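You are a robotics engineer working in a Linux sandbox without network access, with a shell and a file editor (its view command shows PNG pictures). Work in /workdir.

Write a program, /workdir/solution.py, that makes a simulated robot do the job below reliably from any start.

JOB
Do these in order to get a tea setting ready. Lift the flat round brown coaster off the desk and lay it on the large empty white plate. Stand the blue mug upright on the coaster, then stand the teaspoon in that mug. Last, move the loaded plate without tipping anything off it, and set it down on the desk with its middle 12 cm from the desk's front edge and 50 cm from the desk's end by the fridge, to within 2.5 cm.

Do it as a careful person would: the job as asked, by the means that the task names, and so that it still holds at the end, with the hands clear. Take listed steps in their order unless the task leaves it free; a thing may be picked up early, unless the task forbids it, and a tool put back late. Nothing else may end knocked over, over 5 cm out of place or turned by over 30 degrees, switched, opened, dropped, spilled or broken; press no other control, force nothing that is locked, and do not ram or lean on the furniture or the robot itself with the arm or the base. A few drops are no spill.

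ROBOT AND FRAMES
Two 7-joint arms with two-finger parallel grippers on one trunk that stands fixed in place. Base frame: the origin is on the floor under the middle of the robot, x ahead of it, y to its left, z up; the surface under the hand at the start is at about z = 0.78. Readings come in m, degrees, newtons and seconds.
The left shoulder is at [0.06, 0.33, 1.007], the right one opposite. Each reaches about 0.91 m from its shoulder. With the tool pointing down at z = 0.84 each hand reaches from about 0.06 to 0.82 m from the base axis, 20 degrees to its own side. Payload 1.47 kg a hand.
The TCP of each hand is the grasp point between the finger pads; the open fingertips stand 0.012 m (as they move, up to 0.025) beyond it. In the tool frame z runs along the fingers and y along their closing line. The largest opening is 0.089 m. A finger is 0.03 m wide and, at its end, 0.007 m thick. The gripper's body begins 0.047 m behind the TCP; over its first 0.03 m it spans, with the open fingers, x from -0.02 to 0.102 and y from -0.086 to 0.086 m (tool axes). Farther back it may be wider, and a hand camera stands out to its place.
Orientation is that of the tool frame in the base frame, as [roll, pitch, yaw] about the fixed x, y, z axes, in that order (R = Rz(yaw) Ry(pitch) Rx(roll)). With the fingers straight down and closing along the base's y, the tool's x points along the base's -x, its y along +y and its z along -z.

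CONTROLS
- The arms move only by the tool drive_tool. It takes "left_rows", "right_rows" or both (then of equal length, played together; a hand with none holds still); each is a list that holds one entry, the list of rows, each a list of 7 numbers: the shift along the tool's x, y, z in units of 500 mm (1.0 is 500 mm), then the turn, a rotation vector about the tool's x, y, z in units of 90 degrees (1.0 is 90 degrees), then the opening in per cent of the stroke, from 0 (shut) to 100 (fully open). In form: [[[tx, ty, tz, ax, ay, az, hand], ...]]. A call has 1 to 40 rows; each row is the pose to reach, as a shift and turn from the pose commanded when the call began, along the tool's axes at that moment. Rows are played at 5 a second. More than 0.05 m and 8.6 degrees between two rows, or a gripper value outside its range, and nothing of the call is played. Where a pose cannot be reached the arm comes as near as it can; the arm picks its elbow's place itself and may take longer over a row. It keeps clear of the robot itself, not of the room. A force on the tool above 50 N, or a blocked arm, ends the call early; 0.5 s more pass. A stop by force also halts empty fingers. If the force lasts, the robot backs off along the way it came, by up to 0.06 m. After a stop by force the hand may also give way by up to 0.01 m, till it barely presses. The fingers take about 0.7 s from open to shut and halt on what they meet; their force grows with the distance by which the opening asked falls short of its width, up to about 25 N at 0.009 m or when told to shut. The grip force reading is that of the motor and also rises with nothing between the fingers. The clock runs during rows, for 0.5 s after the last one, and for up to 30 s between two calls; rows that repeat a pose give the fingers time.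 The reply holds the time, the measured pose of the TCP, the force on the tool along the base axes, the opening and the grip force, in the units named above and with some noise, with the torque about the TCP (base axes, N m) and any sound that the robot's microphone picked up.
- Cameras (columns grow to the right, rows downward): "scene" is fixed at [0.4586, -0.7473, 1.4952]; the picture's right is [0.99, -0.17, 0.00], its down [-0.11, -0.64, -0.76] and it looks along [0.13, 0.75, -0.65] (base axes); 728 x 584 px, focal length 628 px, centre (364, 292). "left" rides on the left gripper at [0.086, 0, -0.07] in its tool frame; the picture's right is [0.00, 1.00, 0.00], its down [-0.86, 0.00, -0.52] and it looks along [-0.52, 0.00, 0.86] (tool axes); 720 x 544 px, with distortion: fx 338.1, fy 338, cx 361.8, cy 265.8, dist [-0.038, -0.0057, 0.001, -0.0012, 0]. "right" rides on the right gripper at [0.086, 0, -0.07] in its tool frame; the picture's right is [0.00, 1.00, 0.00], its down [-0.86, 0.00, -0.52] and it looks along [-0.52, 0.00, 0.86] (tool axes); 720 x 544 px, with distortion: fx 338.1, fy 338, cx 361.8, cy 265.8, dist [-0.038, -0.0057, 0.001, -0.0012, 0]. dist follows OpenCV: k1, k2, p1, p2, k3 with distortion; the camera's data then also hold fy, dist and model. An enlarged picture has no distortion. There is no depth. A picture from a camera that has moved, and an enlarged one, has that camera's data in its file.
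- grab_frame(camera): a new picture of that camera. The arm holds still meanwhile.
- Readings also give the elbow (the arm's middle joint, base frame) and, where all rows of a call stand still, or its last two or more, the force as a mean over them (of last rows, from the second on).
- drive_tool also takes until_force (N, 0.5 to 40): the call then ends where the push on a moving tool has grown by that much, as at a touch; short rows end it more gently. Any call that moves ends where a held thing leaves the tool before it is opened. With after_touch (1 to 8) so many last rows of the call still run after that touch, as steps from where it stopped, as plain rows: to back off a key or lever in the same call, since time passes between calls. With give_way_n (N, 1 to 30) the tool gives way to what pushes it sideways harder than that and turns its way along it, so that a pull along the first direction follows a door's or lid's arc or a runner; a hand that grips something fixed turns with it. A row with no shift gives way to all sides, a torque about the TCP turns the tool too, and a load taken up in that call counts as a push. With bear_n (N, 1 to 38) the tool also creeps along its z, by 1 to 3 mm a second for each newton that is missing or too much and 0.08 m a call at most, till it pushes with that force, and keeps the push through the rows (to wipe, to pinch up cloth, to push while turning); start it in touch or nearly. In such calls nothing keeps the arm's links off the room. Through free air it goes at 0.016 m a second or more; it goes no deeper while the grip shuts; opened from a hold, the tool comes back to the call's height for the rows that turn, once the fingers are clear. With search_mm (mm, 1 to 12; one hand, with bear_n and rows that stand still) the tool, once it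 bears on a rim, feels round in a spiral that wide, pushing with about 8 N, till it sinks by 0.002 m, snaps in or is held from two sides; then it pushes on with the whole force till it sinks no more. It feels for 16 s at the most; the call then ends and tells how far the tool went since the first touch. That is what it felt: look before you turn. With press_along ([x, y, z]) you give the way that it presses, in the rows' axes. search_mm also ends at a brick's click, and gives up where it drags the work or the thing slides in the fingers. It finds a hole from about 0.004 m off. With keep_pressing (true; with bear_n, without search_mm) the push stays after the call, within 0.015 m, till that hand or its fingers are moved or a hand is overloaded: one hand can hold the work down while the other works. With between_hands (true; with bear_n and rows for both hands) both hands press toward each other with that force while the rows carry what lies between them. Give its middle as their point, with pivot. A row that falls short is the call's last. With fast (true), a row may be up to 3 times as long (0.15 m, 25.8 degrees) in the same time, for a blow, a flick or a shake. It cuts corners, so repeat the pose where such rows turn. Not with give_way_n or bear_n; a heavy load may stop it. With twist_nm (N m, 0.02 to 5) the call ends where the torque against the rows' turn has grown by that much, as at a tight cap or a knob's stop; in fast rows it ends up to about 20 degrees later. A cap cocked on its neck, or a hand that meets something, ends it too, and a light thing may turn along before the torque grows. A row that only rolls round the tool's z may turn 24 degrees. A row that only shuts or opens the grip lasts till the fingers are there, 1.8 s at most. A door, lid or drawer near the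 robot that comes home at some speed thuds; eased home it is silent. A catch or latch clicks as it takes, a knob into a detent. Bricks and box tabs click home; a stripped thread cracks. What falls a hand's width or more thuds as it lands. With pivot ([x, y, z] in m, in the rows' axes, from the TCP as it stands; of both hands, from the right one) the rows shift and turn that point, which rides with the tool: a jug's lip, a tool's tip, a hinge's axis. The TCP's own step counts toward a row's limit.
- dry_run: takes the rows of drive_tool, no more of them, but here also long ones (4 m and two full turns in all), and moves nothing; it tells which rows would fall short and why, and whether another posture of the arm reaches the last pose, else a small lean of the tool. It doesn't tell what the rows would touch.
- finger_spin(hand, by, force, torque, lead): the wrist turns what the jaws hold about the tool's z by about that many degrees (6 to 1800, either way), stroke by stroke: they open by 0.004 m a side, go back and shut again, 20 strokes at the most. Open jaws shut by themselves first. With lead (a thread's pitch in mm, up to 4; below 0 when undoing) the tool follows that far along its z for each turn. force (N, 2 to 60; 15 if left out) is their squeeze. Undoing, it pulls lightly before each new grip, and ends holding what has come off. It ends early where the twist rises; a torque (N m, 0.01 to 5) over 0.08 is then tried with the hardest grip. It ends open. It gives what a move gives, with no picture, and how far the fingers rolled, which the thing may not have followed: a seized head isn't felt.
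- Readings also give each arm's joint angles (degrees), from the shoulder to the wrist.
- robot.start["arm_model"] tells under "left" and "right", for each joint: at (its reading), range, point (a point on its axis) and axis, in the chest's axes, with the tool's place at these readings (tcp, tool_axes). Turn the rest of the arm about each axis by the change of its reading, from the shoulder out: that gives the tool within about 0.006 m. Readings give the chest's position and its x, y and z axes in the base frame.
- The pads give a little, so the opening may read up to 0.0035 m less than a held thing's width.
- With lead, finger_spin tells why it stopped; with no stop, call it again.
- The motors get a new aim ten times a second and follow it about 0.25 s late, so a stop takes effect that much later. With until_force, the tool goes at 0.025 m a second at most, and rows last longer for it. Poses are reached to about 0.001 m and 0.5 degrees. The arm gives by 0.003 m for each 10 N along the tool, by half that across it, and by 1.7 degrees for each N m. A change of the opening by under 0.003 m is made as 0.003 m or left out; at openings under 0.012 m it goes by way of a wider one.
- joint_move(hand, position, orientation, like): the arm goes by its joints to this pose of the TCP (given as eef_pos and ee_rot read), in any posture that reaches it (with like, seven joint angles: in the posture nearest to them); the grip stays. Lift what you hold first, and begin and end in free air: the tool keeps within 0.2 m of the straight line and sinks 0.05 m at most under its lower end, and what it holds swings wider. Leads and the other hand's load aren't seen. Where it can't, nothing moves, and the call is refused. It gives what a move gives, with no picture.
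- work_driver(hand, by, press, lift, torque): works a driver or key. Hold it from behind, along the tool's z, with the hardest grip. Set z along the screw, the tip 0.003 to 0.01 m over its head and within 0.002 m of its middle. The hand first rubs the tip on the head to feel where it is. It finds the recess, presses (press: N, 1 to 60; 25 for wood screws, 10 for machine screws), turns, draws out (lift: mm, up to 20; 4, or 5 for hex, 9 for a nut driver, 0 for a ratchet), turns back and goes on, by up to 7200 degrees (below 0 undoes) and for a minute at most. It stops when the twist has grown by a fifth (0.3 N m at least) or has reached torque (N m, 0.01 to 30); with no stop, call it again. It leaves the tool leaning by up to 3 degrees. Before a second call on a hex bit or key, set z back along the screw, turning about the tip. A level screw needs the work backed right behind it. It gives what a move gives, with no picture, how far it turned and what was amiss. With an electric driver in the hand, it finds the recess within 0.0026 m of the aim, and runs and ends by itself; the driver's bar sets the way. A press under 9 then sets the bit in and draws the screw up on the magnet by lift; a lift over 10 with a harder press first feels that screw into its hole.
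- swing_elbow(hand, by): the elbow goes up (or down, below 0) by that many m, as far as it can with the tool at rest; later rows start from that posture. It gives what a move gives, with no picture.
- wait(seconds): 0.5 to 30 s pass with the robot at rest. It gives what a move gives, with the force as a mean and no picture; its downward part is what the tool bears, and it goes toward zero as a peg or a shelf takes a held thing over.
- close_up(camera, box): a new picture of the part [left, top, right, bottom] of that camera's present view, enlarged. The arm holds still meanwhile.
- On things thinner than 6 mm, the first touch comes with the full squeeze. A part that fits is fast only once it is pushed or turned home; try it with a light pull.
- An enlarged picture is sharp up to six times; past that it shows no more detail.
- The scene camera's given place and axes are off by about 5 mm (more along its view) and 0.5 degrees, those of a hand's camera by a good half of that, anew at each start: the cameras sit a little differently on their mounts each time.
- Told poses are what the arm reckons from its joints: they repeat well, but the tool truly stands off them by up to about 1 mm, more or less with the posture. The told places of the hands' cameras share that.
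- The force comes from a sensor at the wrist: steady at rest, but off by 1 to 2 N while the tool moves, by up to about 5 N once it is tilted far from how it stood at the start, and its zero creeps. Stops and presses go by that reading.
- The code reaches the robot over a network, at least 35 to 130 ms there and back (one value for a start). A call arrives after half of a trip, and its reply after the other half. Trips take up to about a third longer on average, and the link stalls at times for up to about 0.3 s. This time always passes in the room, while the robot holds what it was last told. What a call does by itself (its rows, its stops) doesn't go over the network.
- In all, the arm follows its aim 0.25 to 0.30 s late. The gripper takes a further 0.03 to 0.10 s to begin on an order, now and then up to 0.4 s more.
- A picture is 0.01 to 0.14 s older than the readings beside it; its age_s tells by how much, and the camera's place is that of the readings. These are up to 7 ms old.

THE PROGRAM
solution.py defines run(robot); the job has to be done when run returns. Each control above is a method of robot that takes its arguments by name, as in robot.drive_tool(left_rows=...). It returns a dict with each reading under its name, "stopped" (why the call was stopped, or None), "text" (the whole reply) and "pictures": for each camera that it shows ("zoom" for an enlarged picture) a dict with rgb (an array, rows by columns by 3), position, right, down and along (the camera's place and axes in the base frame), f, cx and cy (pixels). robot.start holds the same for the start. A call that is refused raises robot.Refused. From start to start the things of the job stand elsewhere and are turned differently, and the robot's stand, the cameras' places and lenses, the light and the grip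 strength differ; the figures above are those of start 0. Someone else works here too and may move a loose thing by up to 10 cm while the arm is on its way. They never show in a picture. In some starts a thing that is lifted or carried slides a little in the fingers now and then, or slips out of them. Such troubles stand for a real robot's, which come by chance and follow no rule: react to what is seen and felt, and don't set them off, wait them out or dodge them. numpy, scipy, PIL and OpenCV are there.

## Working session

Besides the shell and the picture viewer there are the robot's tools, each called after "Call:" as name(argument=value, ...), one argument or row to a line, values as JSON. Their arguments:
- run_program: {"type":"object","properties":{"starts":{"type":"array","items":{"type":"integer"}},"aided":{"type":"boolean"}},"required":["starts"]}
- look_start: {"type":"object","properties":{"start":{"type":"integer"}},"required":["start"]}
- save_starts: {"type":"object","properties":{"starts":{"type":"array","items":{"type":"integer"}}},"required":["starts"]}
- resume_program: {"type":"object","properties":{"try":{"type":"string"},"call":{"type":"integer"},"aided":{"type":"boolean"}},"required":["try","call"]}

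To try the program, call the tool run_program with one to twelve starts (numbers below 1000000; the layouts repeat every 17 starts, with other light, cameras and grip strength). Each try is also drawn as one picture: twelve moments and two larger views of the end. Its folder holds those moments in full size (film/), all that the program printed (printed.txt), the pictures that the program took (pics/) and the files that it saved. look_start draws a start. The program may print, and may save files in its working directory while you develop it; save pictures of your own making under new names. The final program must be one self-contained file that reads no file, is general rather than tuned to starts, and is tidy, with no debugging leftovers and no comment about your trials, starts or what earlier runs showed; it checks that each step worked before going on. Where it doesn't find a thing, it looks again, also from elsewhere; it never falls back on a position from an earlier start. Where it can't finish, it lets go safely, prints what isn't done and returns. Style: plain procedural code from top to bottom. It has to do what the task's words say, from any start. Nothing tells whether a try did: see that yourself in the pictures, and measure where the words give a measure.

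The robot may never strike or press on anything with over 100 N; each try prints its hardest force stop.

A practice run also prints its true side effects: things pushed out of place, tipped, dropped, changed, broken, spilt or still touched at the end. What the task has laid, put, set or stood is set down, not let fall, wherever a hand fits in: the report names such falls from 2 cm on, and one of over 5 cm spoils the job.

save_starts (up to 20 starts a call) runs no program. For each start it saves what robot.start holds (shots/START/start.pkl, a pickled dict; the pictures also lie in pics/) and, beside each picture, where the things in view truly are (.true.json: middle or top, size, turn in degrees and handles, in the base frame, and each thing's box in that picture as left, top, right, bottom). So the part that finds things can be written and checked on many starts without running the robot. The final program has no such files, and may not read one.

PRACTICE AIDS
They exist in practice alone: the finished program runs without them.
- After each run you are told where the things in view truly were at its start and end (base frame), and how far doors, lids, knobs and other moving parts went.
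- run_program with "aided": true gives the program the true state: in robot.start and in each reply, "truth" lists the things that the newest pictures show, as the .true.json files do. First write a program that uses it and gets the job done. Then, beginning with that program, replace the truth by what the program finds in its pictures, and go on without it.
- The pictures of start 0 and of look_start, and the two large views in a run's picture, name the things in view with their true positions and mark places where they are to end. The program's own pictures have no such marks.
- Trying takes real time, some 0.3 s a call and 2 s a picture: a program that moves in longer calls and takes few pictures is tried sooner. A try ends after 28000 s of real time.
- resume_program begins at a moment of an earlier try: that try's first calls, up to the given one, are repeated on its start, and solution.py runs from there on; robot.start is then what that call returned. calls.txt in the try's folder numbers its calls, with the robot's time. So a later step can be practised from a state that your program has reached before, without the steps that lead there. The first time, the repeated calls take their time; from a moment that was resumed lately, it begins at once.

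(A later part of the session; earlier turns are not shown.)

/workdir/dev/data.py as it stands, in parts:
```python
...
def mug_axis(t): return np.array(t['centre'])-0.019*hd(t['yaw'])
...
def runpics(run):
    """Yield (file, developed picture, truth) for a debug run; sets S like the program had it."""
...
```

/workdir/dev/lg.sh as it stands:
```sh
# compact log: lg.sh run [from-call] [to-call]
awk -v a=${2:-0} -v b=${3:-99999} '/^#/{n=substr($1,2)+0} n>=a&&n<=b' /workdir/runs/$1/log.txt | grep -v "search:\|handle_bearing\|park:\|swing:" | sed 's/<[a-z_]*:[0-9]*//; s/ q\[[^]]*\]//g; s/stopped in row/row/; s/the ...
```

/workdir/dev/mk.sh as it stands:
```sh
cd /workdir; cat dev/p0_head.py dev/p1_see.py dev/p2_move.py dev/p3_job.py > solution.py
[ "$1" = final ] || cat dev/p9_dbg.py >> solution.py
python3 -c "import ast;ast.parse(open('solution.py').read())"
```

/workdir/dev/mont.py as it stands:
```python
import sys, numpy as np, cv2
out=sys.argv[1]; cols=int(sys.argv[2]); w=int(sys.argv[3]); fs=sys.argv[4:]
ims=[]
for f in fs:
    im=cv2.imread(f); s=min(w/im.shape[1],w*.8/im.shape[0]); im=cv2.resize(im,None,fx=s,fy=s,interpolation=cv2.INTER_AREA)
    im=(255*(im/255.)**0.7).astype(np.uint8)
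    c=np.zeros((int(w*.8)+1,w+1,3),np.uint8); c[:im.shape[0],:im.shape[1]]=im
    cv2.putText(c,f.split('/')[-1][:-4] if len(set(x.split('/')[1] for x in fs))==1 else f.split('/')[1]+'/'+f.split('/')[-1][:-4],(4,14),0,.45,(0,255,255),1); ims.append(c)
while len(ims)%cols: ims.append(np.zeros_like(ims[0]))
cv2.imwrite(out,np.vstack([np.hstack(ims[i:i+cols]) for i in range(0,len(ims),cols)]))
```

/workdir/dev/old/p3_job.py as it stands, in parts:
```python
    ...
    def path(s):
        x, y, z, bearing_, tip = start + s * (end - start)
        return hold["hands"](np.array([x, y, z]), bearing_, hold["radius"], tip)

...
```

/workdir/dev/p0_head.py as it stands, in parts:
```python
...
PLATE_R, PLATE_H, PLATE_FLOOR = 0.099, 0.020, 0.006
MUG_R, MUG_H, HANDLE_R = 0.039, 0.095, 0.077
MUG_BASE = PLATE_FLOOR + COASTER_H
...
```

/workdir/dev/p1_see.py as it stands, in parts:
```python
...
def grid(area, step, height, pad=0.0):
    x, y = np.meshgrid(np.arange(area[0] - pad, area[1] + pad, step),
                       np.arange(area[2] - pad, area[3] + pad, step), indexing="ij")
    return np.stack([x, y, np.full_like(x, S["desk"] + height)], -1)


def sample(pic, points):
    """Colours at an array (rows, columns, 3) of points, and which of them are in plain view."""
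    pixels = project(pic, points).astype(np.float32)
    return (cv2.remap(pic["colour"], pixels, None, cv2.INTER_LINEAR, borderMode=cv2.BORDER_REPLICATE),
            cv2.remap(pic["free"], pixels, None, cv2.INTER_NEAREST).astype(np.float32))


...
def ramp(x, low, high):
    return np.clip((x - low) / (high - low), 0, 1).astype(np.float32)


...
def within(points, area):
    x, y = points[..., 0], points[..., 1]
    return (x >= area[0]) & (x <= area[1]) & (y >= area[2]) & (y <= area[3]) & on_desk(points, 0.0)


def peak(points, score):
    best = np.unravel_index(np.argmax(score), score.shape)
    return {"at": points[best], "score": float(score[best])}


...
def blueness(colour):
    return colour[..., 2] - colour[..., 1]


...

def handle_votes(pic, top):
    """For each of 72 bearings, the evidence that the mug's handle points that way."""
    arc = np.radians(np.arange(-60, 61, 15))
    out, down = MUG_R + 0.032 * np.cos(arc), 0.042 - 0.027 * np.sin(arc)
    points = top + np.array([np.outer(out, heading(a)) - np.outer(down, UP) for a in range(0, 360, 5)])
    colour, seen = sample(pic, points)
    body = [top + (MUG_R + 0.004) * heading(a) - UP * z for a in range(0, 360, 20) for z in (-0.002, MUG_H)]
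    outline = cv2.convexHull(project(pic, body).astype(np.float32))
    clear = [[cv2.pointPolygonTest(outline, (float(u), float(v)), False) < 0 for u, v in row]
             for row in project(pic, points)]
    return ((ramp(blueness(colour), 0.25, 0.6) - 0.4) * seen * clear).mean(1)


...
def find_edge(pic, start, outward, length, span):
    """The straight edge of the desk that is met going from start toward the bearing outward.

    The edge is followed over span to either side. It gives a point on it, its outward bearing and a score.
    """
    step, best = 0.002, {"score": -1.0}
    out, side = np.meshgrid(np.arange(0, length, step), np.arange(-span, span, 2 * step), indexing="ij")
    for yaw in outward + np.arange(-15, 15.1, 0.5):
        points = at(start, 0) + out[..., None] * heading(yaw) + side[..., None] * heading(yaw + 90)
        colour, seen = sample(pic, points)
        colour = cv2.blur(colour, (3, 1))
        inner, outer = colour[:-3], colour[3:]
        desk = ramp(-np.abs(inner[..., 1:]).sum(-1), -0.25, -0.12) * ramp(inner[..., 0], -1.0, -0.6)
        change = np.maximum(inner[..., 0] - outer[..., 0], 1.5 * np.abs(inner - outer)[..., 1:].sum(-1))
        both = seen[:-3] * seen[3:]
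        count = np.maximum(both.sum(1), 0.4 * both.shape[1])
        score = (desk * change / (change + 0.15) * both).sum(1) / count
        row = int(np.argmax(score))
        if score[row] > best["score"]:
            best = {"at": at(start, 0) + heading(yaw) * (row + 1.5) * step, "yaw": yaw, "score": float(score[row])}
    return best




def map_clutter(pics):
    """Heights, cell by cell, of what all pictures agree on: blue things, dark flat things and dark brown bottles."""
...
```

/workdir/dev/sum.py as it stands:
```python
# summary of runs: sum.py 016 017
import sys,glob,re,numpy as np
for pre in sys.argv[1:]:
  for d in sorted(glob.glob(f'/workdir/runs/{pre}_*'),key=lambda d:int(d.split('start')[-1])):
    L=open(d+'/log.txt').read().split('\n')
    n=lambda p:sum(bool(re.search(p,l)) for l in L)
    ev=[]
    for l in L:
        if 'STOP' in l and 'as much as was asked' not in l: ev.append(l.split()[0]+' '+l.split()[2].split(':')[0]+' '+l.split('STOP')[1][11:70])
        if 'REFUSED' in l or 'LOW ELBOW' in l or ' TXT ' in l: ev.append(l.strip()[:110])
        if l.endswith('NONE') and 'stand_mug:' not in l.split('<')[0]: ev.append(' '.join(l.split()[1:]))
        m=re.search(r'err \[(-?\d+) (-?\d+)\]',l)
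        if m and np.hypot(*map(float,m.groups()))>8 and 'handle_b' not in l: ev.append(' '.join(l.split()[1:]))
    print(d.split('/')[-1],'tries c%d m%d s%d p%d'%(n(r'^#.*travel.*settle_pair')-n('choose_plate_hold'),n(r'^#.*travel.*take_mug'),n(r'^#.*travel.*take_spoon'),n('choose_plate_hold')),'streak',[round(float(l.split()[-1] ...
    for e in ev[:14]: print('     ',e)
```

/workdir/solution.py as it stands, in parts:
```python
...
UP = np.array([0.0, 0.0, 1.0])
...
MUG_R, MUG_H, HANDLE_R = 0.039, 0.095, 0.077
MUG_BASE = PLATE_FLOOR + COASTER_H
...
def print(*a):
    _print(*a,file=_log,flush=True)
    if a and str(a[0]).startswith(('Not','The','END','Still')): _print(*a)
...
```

```bash
cd /workdir; python3 dev/sum.py 019
```

```text
019_start1 tries c2 m1 s1 p1 streak [0.09, 0.1, 0.28, 0.34] ['The tea setting is ready.', 'END calls 156 t 245.2']
      coaster settle_pair:744<lay_coaster:816 lr #22 [0.501 0.337] 0.42 err [17 -11]
019_start9 tries c1 m1 s1 p1 streak [0.09, 0.09, 0.29, 0.26] ['The tea setting is ready.', 'END calls 141 t 233.2']
      [0.4690 0.1210] yaw -0.0 err [9 1]
      #11 joint_move swing:540<travel:556 REFUSED it found no way there; nothing moved
      mug search:606<find_standing_mug:928 lrs #101 [0.578 0.045] 0.68 err [9 -1]
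      mug search:608<find_standing_mug:928 lrs #101 [0.577 0.045] 0.76 err [8 -1]
019_start10 tries c1 m1 s1 p1 streak [0.1, 0.1, 0.26, 0.2] ['The tea setting is ready.', 'END calls 137 t 218.8']
      mug search:606<lay_coaster:814 lrs #9 [0.829 0.090] 0.62 err [-10 4]
      mug search:608<lay_coaster:814 lrs #9 [0.829 0.090] 0.65 err [-10 4]
      mug search:606<find_standing_mug:928 lrs #39 [0.829 0.090] 0.62 err [-10 4]
      mug search:608<find_standing_mug:928 lrs #39 [0.829 0.090] 0.64 err [-10 4]
      mug insert_spoon:1034<stand_spoon:1062 l #80 [0.509 -0.057] 0.65 err [-6 11]
      mug drift:628<insert_spoon:1038 l #87 [0.509 -0.057] 0.66 err [-6 12]
019_start11 tries c1 m1 s2 p3 streak [0.08, 0.07, 0.07, 0.37, 0.36] ['The tea setting is ready.', 'END calls 198 t 314.5']
      coaster settle_pair:744<lay_coaster:816 lr #22 [0.447 0.104] 0.94 err [7 -5]
      plate carry_coaster:796<lay_coaster:817 lr #27 [0.682 0.103] 0.64 err [6 -7]
      coaster search:606<lay_coaster:811 lrs #36 [0.685 0.100] 1.00 err [8 -6]
      coaster search:608<lay_coaster:811 lrs #36 [0.684 0.101] 0.99 err [7 -5]
      plate carry_mug:904<stand_mug:959 r #49 [0.687 0.107] 0.88 err [11 -3]
      mug carry_mug:909<stand_mug:959 l #51 [0.675 0.094] 0.87 err [-7 -6]
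      plate carry_mug:912<stand_mug:959 r #52 [0.684 0.104] 0.64 err [8 -6]
      mug carry_mug:909<stand_mug:959 l #54 [0.682 0.101] 0.87 err [-7 -5]
      plate carry_mug:912<stand_mug:959 r #55 [0.684 0.107] 0.68 err [8 -3]
      mug search:606<find_standing_mug:928 lrs #63 [0.703 0.100] 0.69 err [14 -6]
      mug search:608<find_standing_mug:928 lrs #63 [0.702 0.099] 0.76 err [13 -7]
      mug find_standing_mug:930<stand_mug:949 lrs #63 [0.696 0.102] 0.76 err [7 -5]
      teaspoon search:606<stand_spoon:1058 lrs #63 [0.555 -0.378] 0.93 err [7 -4] yaw 1
      teaspoon take_spoon:989<stand_spoon:1061 r #74 [0.559 -0.374] 0.96 err [11 0] yaw 1
019_start14 tries c1 m1 s1 p1 streak [0.08, 0.08, 0.29, 0.2] ['The tea setting is ready.', 'END calls 134 t 207.1']
      mug handle_bearing:684<mug_posts:690 l #7 NONE
      mug drift:628<insert_spoon:1038 l #84 [0.575 -0.071] 0.76 err [8 2]
019_start15 tries c2 m1 s1 p1 streak [0.08, 0.09, 0.22, 0.17] ['The tea setting is ready.', 'END calls 155 t 258.2']
      [0.4610 0.1290] yaw -0.0 err [1 9]
      coaster settle_pair:744<lay_coaster:816 lr #22 [0.522 0.109] 0.56 err [-9 1]
019_start16 tries c1 m1 s3 p1 streak [0.08, 0.08, 0.08, 0.09, 0.25, 0.21] ['The tea setting is ready.', 'END calls 177 t 291.2']
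      #80 go_between  row 12 (right hand): the held thing left the tool; the com
      #100 take_spoon  row 6 (right hand): the held thing left the tool; the comm
```

View /workdir/runs/019_start11/film.png

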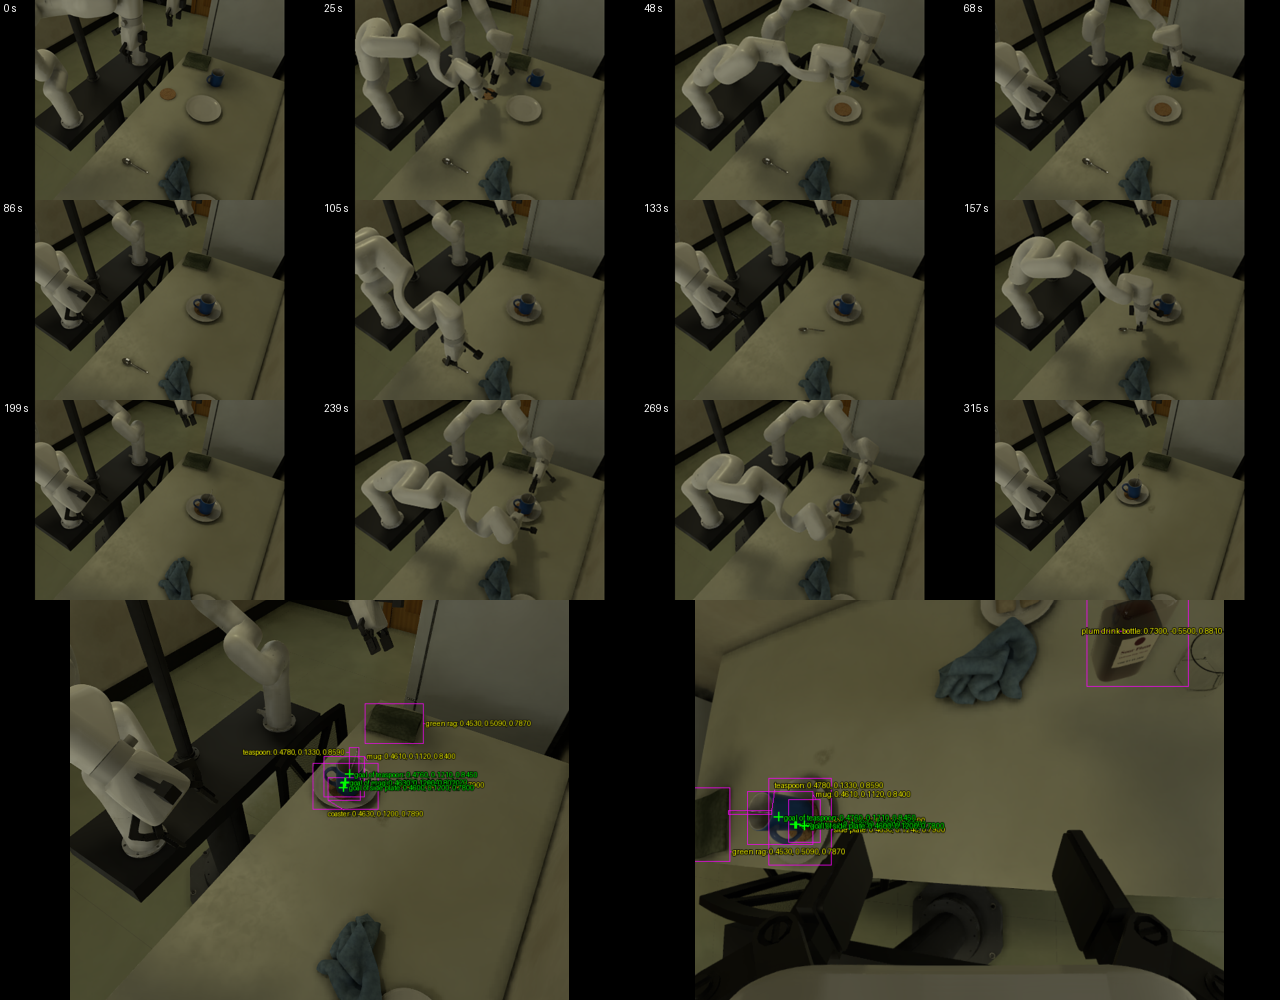

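```bash
cd /workdir; W=190 sh dev/lg.sh 019_start11 70 100; echo ......; W=190 sh dev/lg.sh 019_start11 122 198
```

```text
#73 t105 travel:557 r p[0.5791 -0.3744 0.9301] F[0.3 -0.1 0.0] o0.0596 
   see teaspoon take_spoon:989 r #74 [0.559 -0.374] 0.96 err [11 0] yaw 1
#75 t110 take_spoon:993 r p[0.5832 -0.3718 0.8553] F[0.0 -0.1 -0.2] o0.0596 
   see teaspoon take_spoon:989 r #76 [0.559 -0.373] 0.93 err [11 1] yaw 1
#77 t113 take_spoon:993 r p[0.5833 -0.3711 0.8168] F[-0.1 -0.1 -0.4] o0.0449 
#78 t114 grip:504 r p[0.5832 -0.3711 0.8168] F[-0.2 -0.2 -0.3] o0.0196 
#79 t116 feel_down:514 r p[0.5839 -0.3713 0.8054] F[-0.4 -0.1 0.5] o0.0196 STOP row 7 (right hand): touch
#80 t118 grip:504 r p[0.5839 -0.3713 0.8054] F[0.0 0.0 -0.1] o0.0088 
      T teaspoon [0.548, -0.374, 0.817] -175.0 tilt 0 [0.81, 0.824]
#81 t120 take_spoon:999 r p[0.5839 -0.3713 0.8348] F[0.0 0.2 -0.3] o0.0088 
   choose choose_spoon_way [[ 5.59474850e-01 -3.73120059e-01  3.50000000e-02  6.00000000e+00
   0.00000000e+00]
 [ 6.00000000e-01 -1.10000000e-01  3.50000000e-02  6.00000000e+00
   0.00000000e+00]
 [ 6.00000000e-01 -1.10000000e-01  3.50000000e-02  8.45824321e+01
   0.00000000e+00]
 [ 6.00000000e-01 -1.10000000e-01  3.50000000e-02  8.45824321e+01
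   7.50000000e+01]
 [ 6.41720121e-01 -8.54684231e-03  1.32000000e-01  8.45824321e+01
   7.50000000e+01]
 [ 6.86981267e-01  9.84534560e-02  1.32000000e-01  8.45824321e+01
   7.50000000e+01]]
   see mug insert_spoon:1034 l #82 [0.694 0.102] 0.75 err [5 -5]
      T teaspoon [0.588, -0.111, 0.812] -175.0 tilt 0 [0.805, 0.819]
#83 t124 go_between:1028 r p[0.6242 -0.1077 0.8302] F[0.0 -0.1 -0.4] o0.0088 
      T teaspoon [0.593, -0.111, 0.787] -149.0 tilt 18 [0.776, 0.799]
#84 t126 go_between:1028 r p[0.6178 -0.0939 0.8300] F[0.3 0.1 -0.6] o0.0000 STOP row 9 (right hand): the held thing left the tool; the commanded pose is now the measured one
#85 t128 grip:504 r p[0.6179 -0.0937 0.8302] F[-0.1 -0.1 -0.7] o0.0249 
#86 t130 rise:533 r p[0.6167 -0.0932 1.0286] F[0.0 0.1 -0.8] o0.0249 
#93 t140 travel:557 l p[0.6455 0.1190 1.0294] F[0.0 0.0 0.1] o0.0884 
   see plate inspect_setting:939 l #94 [0.675 0.105] 0.66 err [-1 -5]
   see mug inspect_setting:939 l #94 [0.687 0.102] 0.82 err [-2 -4]
   choose streak_in_mug 0.0719875401294204
#98 t152 travel:557 r p[0.6214 -0.1046 0.9300] F[0.5 0.4 0.0] o0.0596 
   see teaspoon take_spoon:989 r #99 [0.604 -0.109] 0.98 err [11 2] yaw -1
#100 t157 take_spoon:993 r p[0.6254 -0.0960 0.8555] F[0.2 0.2 -0.1] o0.0596 
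   see teaspoon take_spoon:989 r #101 [0.607 -0.106] 0.95 err [14 5] yaw -1
......
#125 t204 travel:557 l p[0.6462 0.1187 1.0295] F[-0.1 -0.2 0.2] o0.0884 
   see plate inspect_setting:939 l #126 [0.674 0.106] 0.66 err [-2 -4]
   see mug inspect_setting:939 l #126 [0.687 0.102] 0.80 err [-2 -5]
   choose streak_in_mug 0.3655170757801722
   see mug find_standing_mug:930 lrs #123 [0.696 0.101] 0.73 err [7 -5]
   choose choose_plate_hold {'place': [0.682, 0.106, 0.78], 'height': 0.006, 'radius': 0.115, 'lean': 55.0, 'opening': 0.027, 'yaw': -15, 'splay': 5, 'pitch': 0.0, 'left': 0.0, 'right': 0.0}
#129 t211 travel:557 l p[0.7035 0.2315 0.9301] F[0.3 -0.6 0.9] o0.0273 r p[0.6378 -0.0145 0.9301] F[0.2 0.2 -0.1] o0.0268 
   see plate settle_pair:734 lr #131 [0.680 0.108] 0.50 err [4 -2]
#132 t216 settle_pair:737 l p[0.7022 0.2342 0.8501] F[0.3 -0.3 0.8] o0.0273 r p[0.6366 -0.0114 0.8501] F[0.0 -0.1 0.0] o0.0268 
   see plate settle_pair:734 lr #134 [0.682 0.096] 0.34 err [6 -14]
#135 t218 rise:533 l p[0.6956 0.2351 1.0297] F[0.3 -0.5 0.4] o0.0273 r p[0.6363 -0.0123 1.0299] F[0.1 -0.1 -0.2] o0.0268 
   see mug find_standing_mug:930 lrs #141 [0.696 0.102] 0.73 err [7 -5]
   choose choose_plate_hold {'place': [0.681, 0.106, 0.78], 'height': 0.006, 'radius': 0.115, 'lean': 55.0, 'opening': 0.027, 'yaw': 5, 'splay': 0, 'pitch': 0.0, 'left': 0.0, 'right': 0.0}
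#144 t234 travel:557 l p[0.6699 0.2326 0.9307] F[0.3 -0.6 0.7] o0.0268 r p[0.6927 -0.0209 0.9301] F[0.1 -0.4 -0.1] o0.0275 
   see plate settle_pair:734 lr #146 [0.681 0.109] 0.48 err [5 -1]
#147 t239 settle_pair:737 l p[0.6705 0.2355 0.8503] F[0.3 -0.6 0.7] o0.0268 r p[0.6923 -0.0183 0.8503] F[-0.1 -0.2 -0.1] o0.0275 
   see plate settle_pair:734 lr #149 [0.682 0.108] 0.32 err [6 -2]
#150 t242 settle_pair:737 l p[0.6709 0.2344 0.8216] F[0.3 -0.4 0.8] o0.0268 r p[0.6936 -0.0199 0.8212] F[-0.1 -0.2 -0.3] o0.0275 
#151 t243 feel_down:514 l p[0.6713 0.2346 0.8122] F[0.5 -0.7 1.5] o0.0268 STOP row 6 (left hand): touch
#152 t245 feel_down:514 r p[0.6932 -0.0196 0.8124] F[0.4 -0.4 0.1] o0.0273 STOP row 6 (right hand): touch
   see plate settle_pair:744 lr #154 [0.680 0.091] 0.31 err [4 -19]
#155 t248 rise:533 l p[0.6712 0.2358 1.0307] F[0.4 -0.5 0.6] o0.0268 r p[0.6929 -0.0194 1.0298] F[0.1 0.0 -0.3] o0.0275 
   see mug find_standing_mug:930 lrs #161 [0.696 0.101] 0.73 err [7 -6]
   choose choose_plate_hold {'place': [0.681, 0.107, 0.78], 'height': 0.006, 'radius': 0.115, 'lean': 55.0, 'opening': 0.027, 'yaw': 0, 'splay': 0, 'pitch': 0.0, 'left': 0.0, 'right': 0.0}
#164 t264 travel:557 l p[0.6811 0.2342 0.9302] F[0.5 -0.6 0.9] o0.0264 r p[0.6808 -0.0209 0.9300] F[0.4 0.1 0.0] o0.0268 
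   see plate settle_pair:734 lr #166 [0.679 0.109] 0.49 err [3 -1]
#167 t269 settle_pair:737 l p[0.6793 0.2365 0.8499] F[0.5 -0.7 0.8] o0.0264 r p[0.6797 -0.0181 0.8505] F[0.4 0.0 0.0] o0.0268 
   see plate settle_pair:734 lr #169 [0.680 0.104] 0.38 err [4 -6]
#170 t271 settle_pair:737 l p[0.6806 0.2321 0.8215] F[0.5 -0.6 0.8] o0.0264 r p[0.6798 -0.0228 0.8212] F[0.0 0.2 -0.1] o0.0268 
#171 t273 feel_down:514 l p[0.6806 0.2322 0.8121] F[0.3 -0.6 1.2] o0.0264 STOP row 6 (left hand): touch
#172 t275 feel_down:514 r p[0.6801 -0.0231 0.8119] F[0.1 0.0 0.4] o0.0268 STOP row 6 (right hand): touch
   see plate settle_pair:744 lr #174 [0.681 0.102] 0.34 err [5 -8]
#175 t276 carry_plate:1085 l p[0.6804 0.2323 0.8132] F[0.5 -0.5 0.7] o0.0264 r p[0.6803 -0.0233 0.8130] F[0.1 0.1 -0.5] o0.0268 
#176 t279 carry_plate:1087 l p[0.6806 0.2033 0.8126] F[0.3 2.0 -0.2] o0.0268 r p[0.6801 0.0064 0.8125] F[0.3 0.2 -0.2] o0.0268 
      T coaster [0.676, 0.103, 0.789] 9.0 tilt 0 [0.786, 0.792]
      T side plate [0.676, 0.107, 0.79] 95.0 tilt 0 [0.78, 0.8]
      T mug [0.674, 0.095, 0.84] -151.0 tilt 0 [0.792, 0.887]
      T teaspoon [0.691, 0.115, 0.859] -78.0 tilt 99 [0.792, 0.925]
#177 t280 carry_plate:1089 l p[0.6804 0.2042 0.8093] F[0.3 -0.7 0.0] o0.0180 r p[0.6800 0.0042 0.8092] F[0.1 0.2 -0.4] o0.0180 
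#178 t281 carry_plate:1089 l p[0.6806 0.2073 0.8056] F[-0.2 0.1 -0.9] o0.0084 r p[0.6797 0.0019 0.8052] F[-0.1 0.0 -0.2] o0.0099 
#179 t283 grip:504 l p[0.6806 0.2080 0.8058] F[-0.2 1.3 0.9] o0.0048 r p[0.6798 0.0023 0.8055] F[0.5 0.8 0.6] o0.0048 
      T coaster [0.677, 0.103, 0.808] 9.0 tilt 2 [0.803, 0.812]
      T side plate [0.677, 0.107, 0.809] 95.0 tilt 1 [0.795, 0.822]
      T mug [0.675, 0.094, 0.858] -151.0 tilt 2 [0.809, 0.907]
      T teaspoon [0.693, 0.114, 0.877] -78.0 tilt 97 [0.81, 0.944]
#180 t285 carry_plate:1091 l p[0.6806 0.2084 0.8245] F[0.9 2.0 -2.7] o0.0048 r p[0.6802 0.0004 0.8238] F[0.0 -2.4 -4.3] o0.0040 
      T coaster [0.464, 0.121, 0.807] 11.0 tilt 2 [0.803, 0.812]
      T side plate [0.463, 0.125, 0.808] 98.0 tilt 2 [0.795, 0.822]
      T mug [0.462, 0.111, 0.858] -149.0 tilt 2 [0.808, 0.907]
      T teaspoon [0.479, 0.131, 0.877] -75.0 tilt 98 [0.81, 0.945]
#181 t289 carry_plate:1094 l p[0.4639 0.2256 0.8251] F[0.0 4.3 -2.9] o0.0048 r p[0.4650 0.0144 0.8245] F[0.9 -5.1 -3.6] o0.0033 
      T coaster [0.463, 0.12, 0.79] 11.0 tilt 1 [0.786, 0.794]
      T side plate [0.463, 0.124, 0.791] 98.0 tilt 1 [0.779, 0.804]
      T mug [0.461, 0.111, 0.84] -148.0 tilt 1 [0.792, 0.889]
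      T teaspoon [0.478, 0.131, 0.86] -75.0 tilt 98 [0.793, 0.927]
#182 t292 set_plate_down:1099 l p[0.4637 0.2252 0.8069] F[-0.2 3.9 -0.4] o0.0048 r p[0.4647 0.0139 0.8082] F[0.1 -5.7 2.5] o0.0029 
      T teaspoon [0.478, 0.133, 0.859] -75.0 tilt 98 [0.792, 0.925]
#183 t293 set_plate_down:1101 l p[0.4637 0.2227 0.8049] F[-0.2 0.3 -0.7] o0.0084 r p[0.4633 0.0165 0.8049] F[0.1 -0.1 -0.3] o0.0079 
#184 t294 set_plate_down:1101 l p[0.4635 0.2205 0.8090] F[0.4 -0.5 0.6] o0.0180 r p[0.4637 0.0193 0.8085] F[0.1 -0.3 -0.4] o0.0180 
#185 t295 set_plate_down:1101 l p[0.4635 0.2180 0.8126] F[0.5 -0.4 0.6] o0.0273 r p[0.4630 0.0215 0.8123] F[0.3 -0.1 -0.1] o0.0268 
#186 t297 set_plate_down:1102 l p[0.4642 0.2521 0.8124] F[0.5 -0.7 0.6] o0.0273 r p[0.4637 -0.0124 0.8125] F[0.0 0.0 -0.2] o0.0268 
#187 t300 rise:533 l p[0.4639 0.2526 1.0300] F[0.4 -0.4 0.3] o0.0273 r p[0.4639 -0.0127 1.0301] F[0.1 0.0 -0.1] o0.0268 
#195 t312 travel:557 l p[0.4331 0.1379 1.0307] F[0.5 -0.1 0.3] o0.0889 
   see plate inspect_setting:939 l #196 [0.461 0.120] 0.66 err [-2 -4]
   see mug inspect_setting:939 l #196 [0.474 0.117] 0.78 err [-4 -4]
   choose streak_in_mug 0.36318908124954136
The tea setting is ready.
END calls 198 t 314.5
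```

```bash
cd /workdir; cat dev/pic.py; cat dev/data.py; ls runs/019_start11/pics | head -80 | tr '\n' ' '; python3 dev/pic.py 2 640 019_start11:130 019_start11:131 019_start11:133 019_start11:134 019_start11:153 019_start11:154
```

```text
# usage: pic.py cols width run:n run:n ... (n = call number in log.txt; run:fK = film frame)
import sys,pickle,glob,os,subprocess
fs=[]; run=None
for a in sys.argv[3:]:
    if ':' in a: run,a=a.split(':')
    if a[0]=='f': fs.append(sorted(glob.glob(f'runs/{run}/film/*'))[int(a[1:])]); continue
    d=pickle.load(open(f'runs/{run}/dbg.pkl','rb'))
    files=sorted(f for f in glob.glob(f'runs/{run}/pics/*.png') if not os.path.basename(f).startswith('000'))
    recs=[p['n'] for p in d['pics'] if p['n']>0]
    files=files[len(files)-len(recs):]
    fs.append(files[min(range(len(recs)),key=lambda i:(abs(recs[i]-int(a)),-recs[i]))])
subprocess.run(['python3','dev/mont.py','dev/m.png',sys.argv[1],sys.argv[2]]+fs)
import pickle,json,glob,os,numpy as np,cv2
def start(i):
    s=pickle.load(open(f'/workdir/shots/{i}/start.pkl','rb')); T={}
    for cam in ['scene','left','right']:
        for t in json.load(open(f'/workdir/shots/{i}/pics/000_{cam}.true.json'))['things']: T[t['name']]=t
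    return s,T
def hd(a): return np.array([np.cos(np.radians(a)),np.sin(np.radians(a)),0.0])
def mug_axis(t): return np.array(t['centre'])-0.019*hd(t['yaw'])
def loadpic(f):
    j=json.load(open(f[:-4]+'.json')); p={k:np.array(v) if isinstance(v,list) else v for k,v in j.items()}
    p['rgb']=cv2.imread(f)[:,:,::-1].copy(); return p
def runpics(run):
    """Yield (file, developed picture, truth) for a debug run; sets S like the program had it."""
    d=pickle.load(open(f'/workdir/runs/{run}/dbg.pkl','rb'))
    S.clear(); S.update(d['S']); S['last']={'plate':np.array(d['pics'][-1]['truth']['side plate']['centre'])}
    files=sorted(f for f in glob.glob(f'/workdir/runs/{run}/pics/*.png') if not os.path.basename(f).startswith('000'))
    recs=[p for p in d['pics'] if p['n']>0]
    for f,r in zip(files,recs):
        def get(f=f,r=r):
            S['readings']=r['readings']; pic=dict(r['pic']); pic['rgb']=cv2.imread(f)[:,:,::-1].copy()
            return develop(pic,r['camera'])
        yield os.path.basename(f)[:-4],r['n'],get,r['truth']
000_left.json 000_left.png 000_right.json 000_right.png 000_scene.json 000_scene.png 003_left.json 003_left.png 008_left.json 008_left.png 009_right.json 009_right.png 010_scene.json 010_scene.png 015_left.json 015_left.png 016_right.json 016_right.png 019_left.json 019_left.png 020_right.json 020_right.png 025_left.json 025_left.png 026_right.json 026_right.png 031_left.json 031_left.png 032_right.json 032_right.png 041_left.json 041_left.png 042_right.json 042_right.png 043_scene.json 043_scene.png 046_left.json 046_left.png 049_left.json 049_left.png 051_left.json 051_left.png 053_left.json 053_left.png 054_right.json 054_right.png 058_right.json 058_right.png 061_left.json 061_left.png 062_right.json 062_right.png 064_left.json 064_left.png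 065_right.json 065_right.png 073_left.json 073_left.png 074_right.json 074_right.png 075_scene.json 075_scene.png 078_left.json 078_left.png 082_left.json 082_left.png 089_right.json 089_right.png 091_right.json 091_right.png 099_left.json 099_left.png 108_left.json 108_left.png 109_right.json 109_right.png 110_scene.json 110_scene.png 113_left.json 113_left.png 
```

View /workdir/dev/m.png

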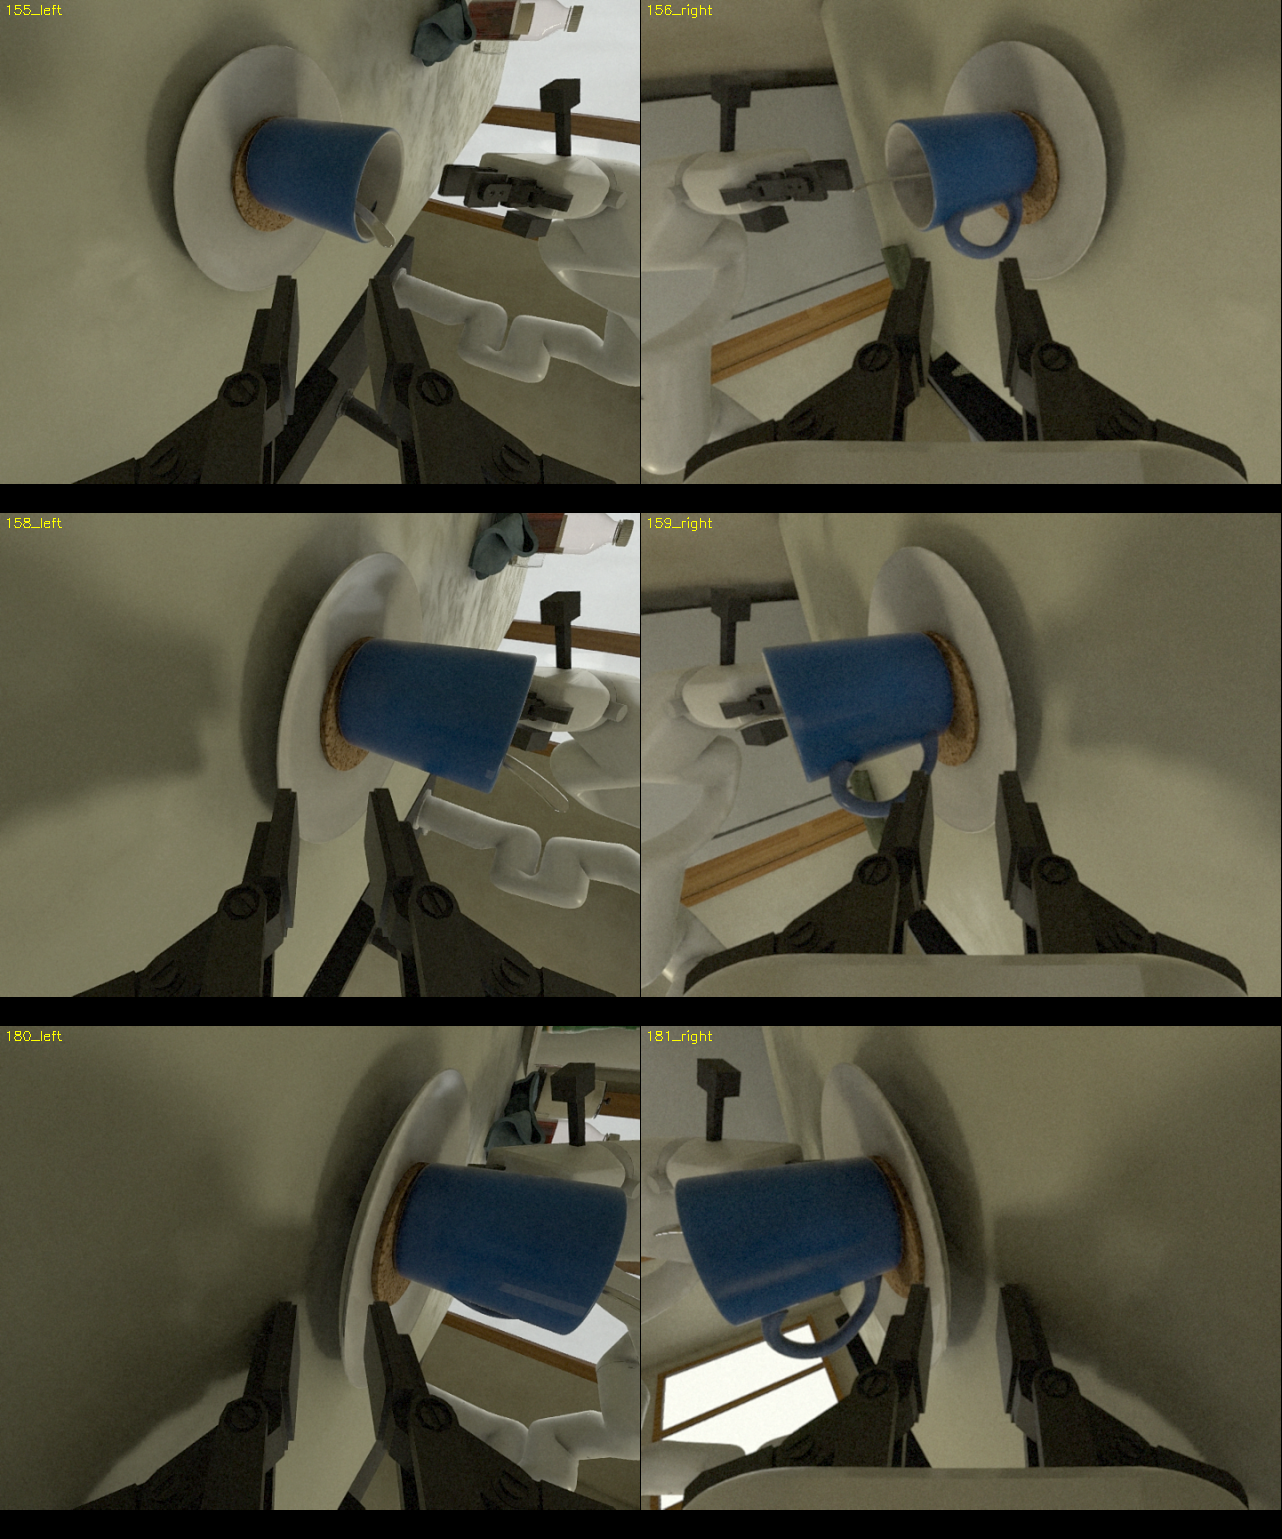

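```bash
cd /workdir; cat > /tmp/ed.py <<'EOF'
import re
s=open('dev/p1_see.py').read()
new='''def find_wall(pic, area, step, base=0.0):
    """The upright mug from the side, by the two edges of its blue wall."""
    points = grid(area, step, base + MUG_H)
    tops = points.reshape(-1, 3)
    x, y, _ = (tops - pic["position"]).T
    score = within(tops, area)
    for side in (1, -1):
        edge = np.arctan2(y, x) + side * np.arccos(-MUG_R / np.maximum(np.hypot(x, y), MUG_R))
        outward = np.stack([np.cos(edge), np.sin(edge), 0 * edge], -1)
        blue = []
        for margins in ((-0.0007, -0.002, -0.005), (0.0007, 0.002, 0.005)):
            colour, seen = sample(pic, np.stack([tops + (MUG_R + margin) * outward - UP * down for margin in margins
                                                 for down in np.arange(0.01, 0.08, 0.008)], 1))
            blue.append((ramp(blueness(colour), 0.3, 0.9) * seen).sum(1) / np.maximum(seen.sum(1), 9))
        score = score * np.sqrt((blue[0] - blue[1]).clip(0))
    return peak(tops, score)


def handle_votes('''
s=s.replace('def handle_votes(',new,1)
s=s.replace('    return best\n\n\n\n\ndef map_clutter','    return best\n\n\ndef map_clutter')
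open('dev/p1_see.py','w').write(s)
EOF
python3 /tmp/ed.py; sh dev/mk.sh final; cat > dev/t17.py <<'EOF'
import sys,re,time
exec(open('solution.py').read()); exec(open('dev/data.py').read())
for run in sorted(glob.glob('runs/01[789]_*')):
    run=os.path.basename(run)
    L=open(f'runs/{run}/log.txt').read()
    ns=[int(m) for m in re.findall(r'see plate settle_pair\S+ lr #(\d+)',L)]
    out=[]
    for f,n,get,T in runpics(run):
        if n in ns or n+1 in ns:
            pic=get(); c=mug_axis(T['mug']); t0=time.time()
            h=find_wall(pic,(c[0]-.04,c[0]+.06,c[1]-.055,c[1]+.045),0.0012,MUG_BASE)
            out.append('%.2f[%d %d]'%(h['score'],*np.rint((h['at']-c)[:2]*1000)))
    print(run,' '.join(out[-6:]),'%.2fs'%(time.time()-t0))
EOF
python3 dev/t17.py
```

```text
017_start0 0.54[-3 -5] 0.59[-9 4] 0.71[-5 -6] 0.68[-6 -1] 0.77[-30 -54] 0.69[-33 22] 0.06s
017_start12 0.61[-3 -9] 0.68[4 1] 0.69[-4 -13] 0.72[6 3] 0.61[-10 -55] 0.76[32 34] 0.06s
017_start13 0.55[-4 -12] 0.61[-2 9] 0.68[-3 -8] 0.74[-3 12] 0.76[-3 -8] 0.66[-3 12] 0.06s
017_start7 0.44[20 31] 0.60[-3 9] 0.57[0 -8] 0.72[-3 10] 0.51[-2 -14] 0.61[-3 12] 0.07s
018_start2 0.55[-4 -8] 0.53[-3 11] 0.80[-4 -8] 0.72[-4 11] 0.36[33 45] 0.40[31 -36] 0.07s
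018_start3 0.54[3 -5] 0.57[0 9] 0.68[2 -5] 0.78[-2 11] 0.35[39 30] 0.36[13 -18] 0.08s
018_start4 0.52[-2 -7] 0.47[-2 1] 0.70[-4 -13] 0.56[9 -21] 0.52[-16 19] 0.50[-40 15] 0.07s
018_start5 0.56[-6 -9] 0.60[1 5] 0.56[-9 -11] 0.71[0 6] 0.07[33 13] 0.50[-32 4] 0.07s
018_start6 0.42[25 15] 0.56[4 -3] 0.67[-6 -7] 0.73[3 0] 0.54[-39 -30] 0.35[20 -43] 0.09s
018_start8 0.55[-3 -8] 0.60[-3 6] 0.71[-5 -9] 0.68[-4 6] 0.54[-40 -55] 0.51[-17 -8] 0.09s
019_start1 0.52[-8 -7] 0.57[2 11] 0.71[-4 -2] 0.72[2 9] 0.48[-18 13] 0.48[-18 36] 0.08s
019_start10 0.58[-10 -13] 0.57[-9 9] 0.78[-10 -12] 0.69[-9 7] 0.44[-40 -54] 0.75[-5 -42] 0.08s
019_start11 0.70[-4 -11] 0.57[2 11] 0.72[-5 -9] 0.69[1 13] 0.12[36 43] 0.41[-30 -7] 0.05s
019_start14 0.54[1 -12] 0.59[-3 3] 0.70[1 -9] 0.56[-4 3] 0.36[-11 41] 0.57[-40 29] 0.06s
019_start15 0.48[-5 -1] 0.51[-6 12] 0.73[-5 0] 0.57[-5 4] 0.51[-10 37] 0.58[-40 43] 0.07s
019_start16 0.53[-5 -6] 0.56[-5 11] 0.72[-10 -11] 0.76[-5 9] 0.44[-40 -53] 0.40[31 -41] 0.06s
019_start9 0.44[21 18] 0.62[-5 6] 0.74[-3 -11] 0.73[-4 4] 0.27[13 11] 0.29[-9 -43] 0.06s
```

```bash
cd /workdir; cat > /tmp/ed.py <<'EOF'
import re
s=open('dev/p1_see.py').read()
a=s.index('def find_wall'); b=s.index('def handle_votes')
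new='''def find_wall(pic, area, step, base=0.0):
    """The upright mug from the side, by the two edges of its blue wall."""
    tops = grid(area, step, base + MUG_H).reshape(-1, 3)
    x, y, _ = (tops - pic["position"]).T
    score = within(tops, area)
    for side in (1, -1):
        edge = np.arctan2(y, x) + side * np.arccos(-WALL_R / np.maximum(np.hypot(x, y), WALL_R))
        outward = np.stack([np.cos(edge), np.sin(edge), 0 * edge], -1)
        strips = [np.stack([tops + (WALL_R + way * margin) * outward - UP * down
                            for margin in (0.0007, 0.002, 0.005) for down in np.arange(0.01, 0.08, 0.008)], 1)
                  for way in (-1, 1)]
        inside, outside = (ramp(blueness(sample(pic, strip)[0]), 0.3, 0.9).mean(1) for strip in strips)
        score = score * np.sqrt((inside - outside).clip(0))
    return peak(tops, score)


'''
s=s[:a]+new+s[b:]
open('dev/p1_see.py','w').write(s)
s=open('dev/p0_head.py').read()
s=s.replace('MUG_R, MUG_H, HANDLE_R = 0.039, 0.095, 0.077','MUG_R, MUG_H, WALL_R, HANDLE_R = 0.039, 0.095, 0.037, 0.077')
open('dev/p0_head.py','w').write(s)
EOF
python3 /tmp/ed.py; sh dev/mk.sh final; python3 dev/t17.py
```

```text
017_start0 0.58[0 4] 0.66[-2 -6] 0.66[0 7] 0.68[0 -7] 0.73[1 10] 0.75[1 -9] 0.05s
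017_start12 0.64[-2 -6] 0.71[-2 -9] 0.64[0 -2] 0.71[-3 -11] 0.70[1 1] 0.75[-4 -12] 0.06s
017_start13 0.57[1 0] 0.68[0 3] 0.67[1 0] 0.71[0 1] 0.68[2 4] 0.70[0 -1] 0.05s
017_start7 0.47[1 0] 0.71[-2 -2] 0.59[2 3] 0.72[-2 -2] 0.61[1 0] 0.72[-2 -2] 0.05s
018_start2 0.58[1 1] 0.59[3 -1] 0.71[2 5] 0.64[2 -1] 0.76[1 1] 0.67[2 0] 0.05s
018_start3 0.57[7 0] 0.62[2 0] 0.71[9 5] 0.71[1 1] 0.77[8 4] 0.73[2 0] 0.07s
018_start4 0.59[0 1] 0.51[3 -3] 0.68[0 0] 0.53[6 -7] 0.70[0 1] 0.58[7 -8] 0.07s
018_start5 0.62[-3 -6] 0.64[0 -6] 0.57[1 -2] 0.69[0 -6] 0.66[-2 -3] 0.72[0 -8] 0.06s
018_start6 0.42[26 18] 0.65[6 -8] 0.53[0 -1] 0.67[6 -9] 0.47[0 -1] 0.74[6 -11] 0.06s
018_start8 0.66[1 -1] 0.68[1 -1] 0.63[3 5] 0.65[2 -5] 0.72[3 4] 0.70[3 -6] 0.06s
019_start1 0.58[3 0] 0.67[1 1] 0.64[4 3] 0.72[1 -2] 0.62[-3 -1] 0.76[1 -3] 0.06s
019_start10 0.65[-5 -3] 0.62[-4 0] 0.79[-4 -1] 0.68[-3 -3] 0.84[-4 -2] 0.71[-2 -6] 0.06s
019_start11 0.70[-2 -3] 0.58[7 -1] 0.71[1 3] 0.69[6 3] 0.75[1 3] 0.73[7 -1] 0.07s
019_start14 0.60[3 0] 0.65[2 -2] 0.69[4 5] 0.56[3 -5] 0.71[4 6] 0.59[6 -6] 0.06s
019_start15 0.53[2 12] 0.58[-2 0] 0.72[1 12] 0.61[0 -3] 0.77[1 12] 0.69[0 -2] 0.06s
019_start16 0.60[-3 -1] 0.61[0 1] 0.67[-3 3] 0.68[1 -2] 0.71[-2 4] 0.76[1 -2] 0.06s
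019_start9 0.45[3 -1] 0.67[-2 -1] 0.56[1 -3] 0.66[1 -6] 0.52[4 3] 0.76[1 -6] 0.06s
```

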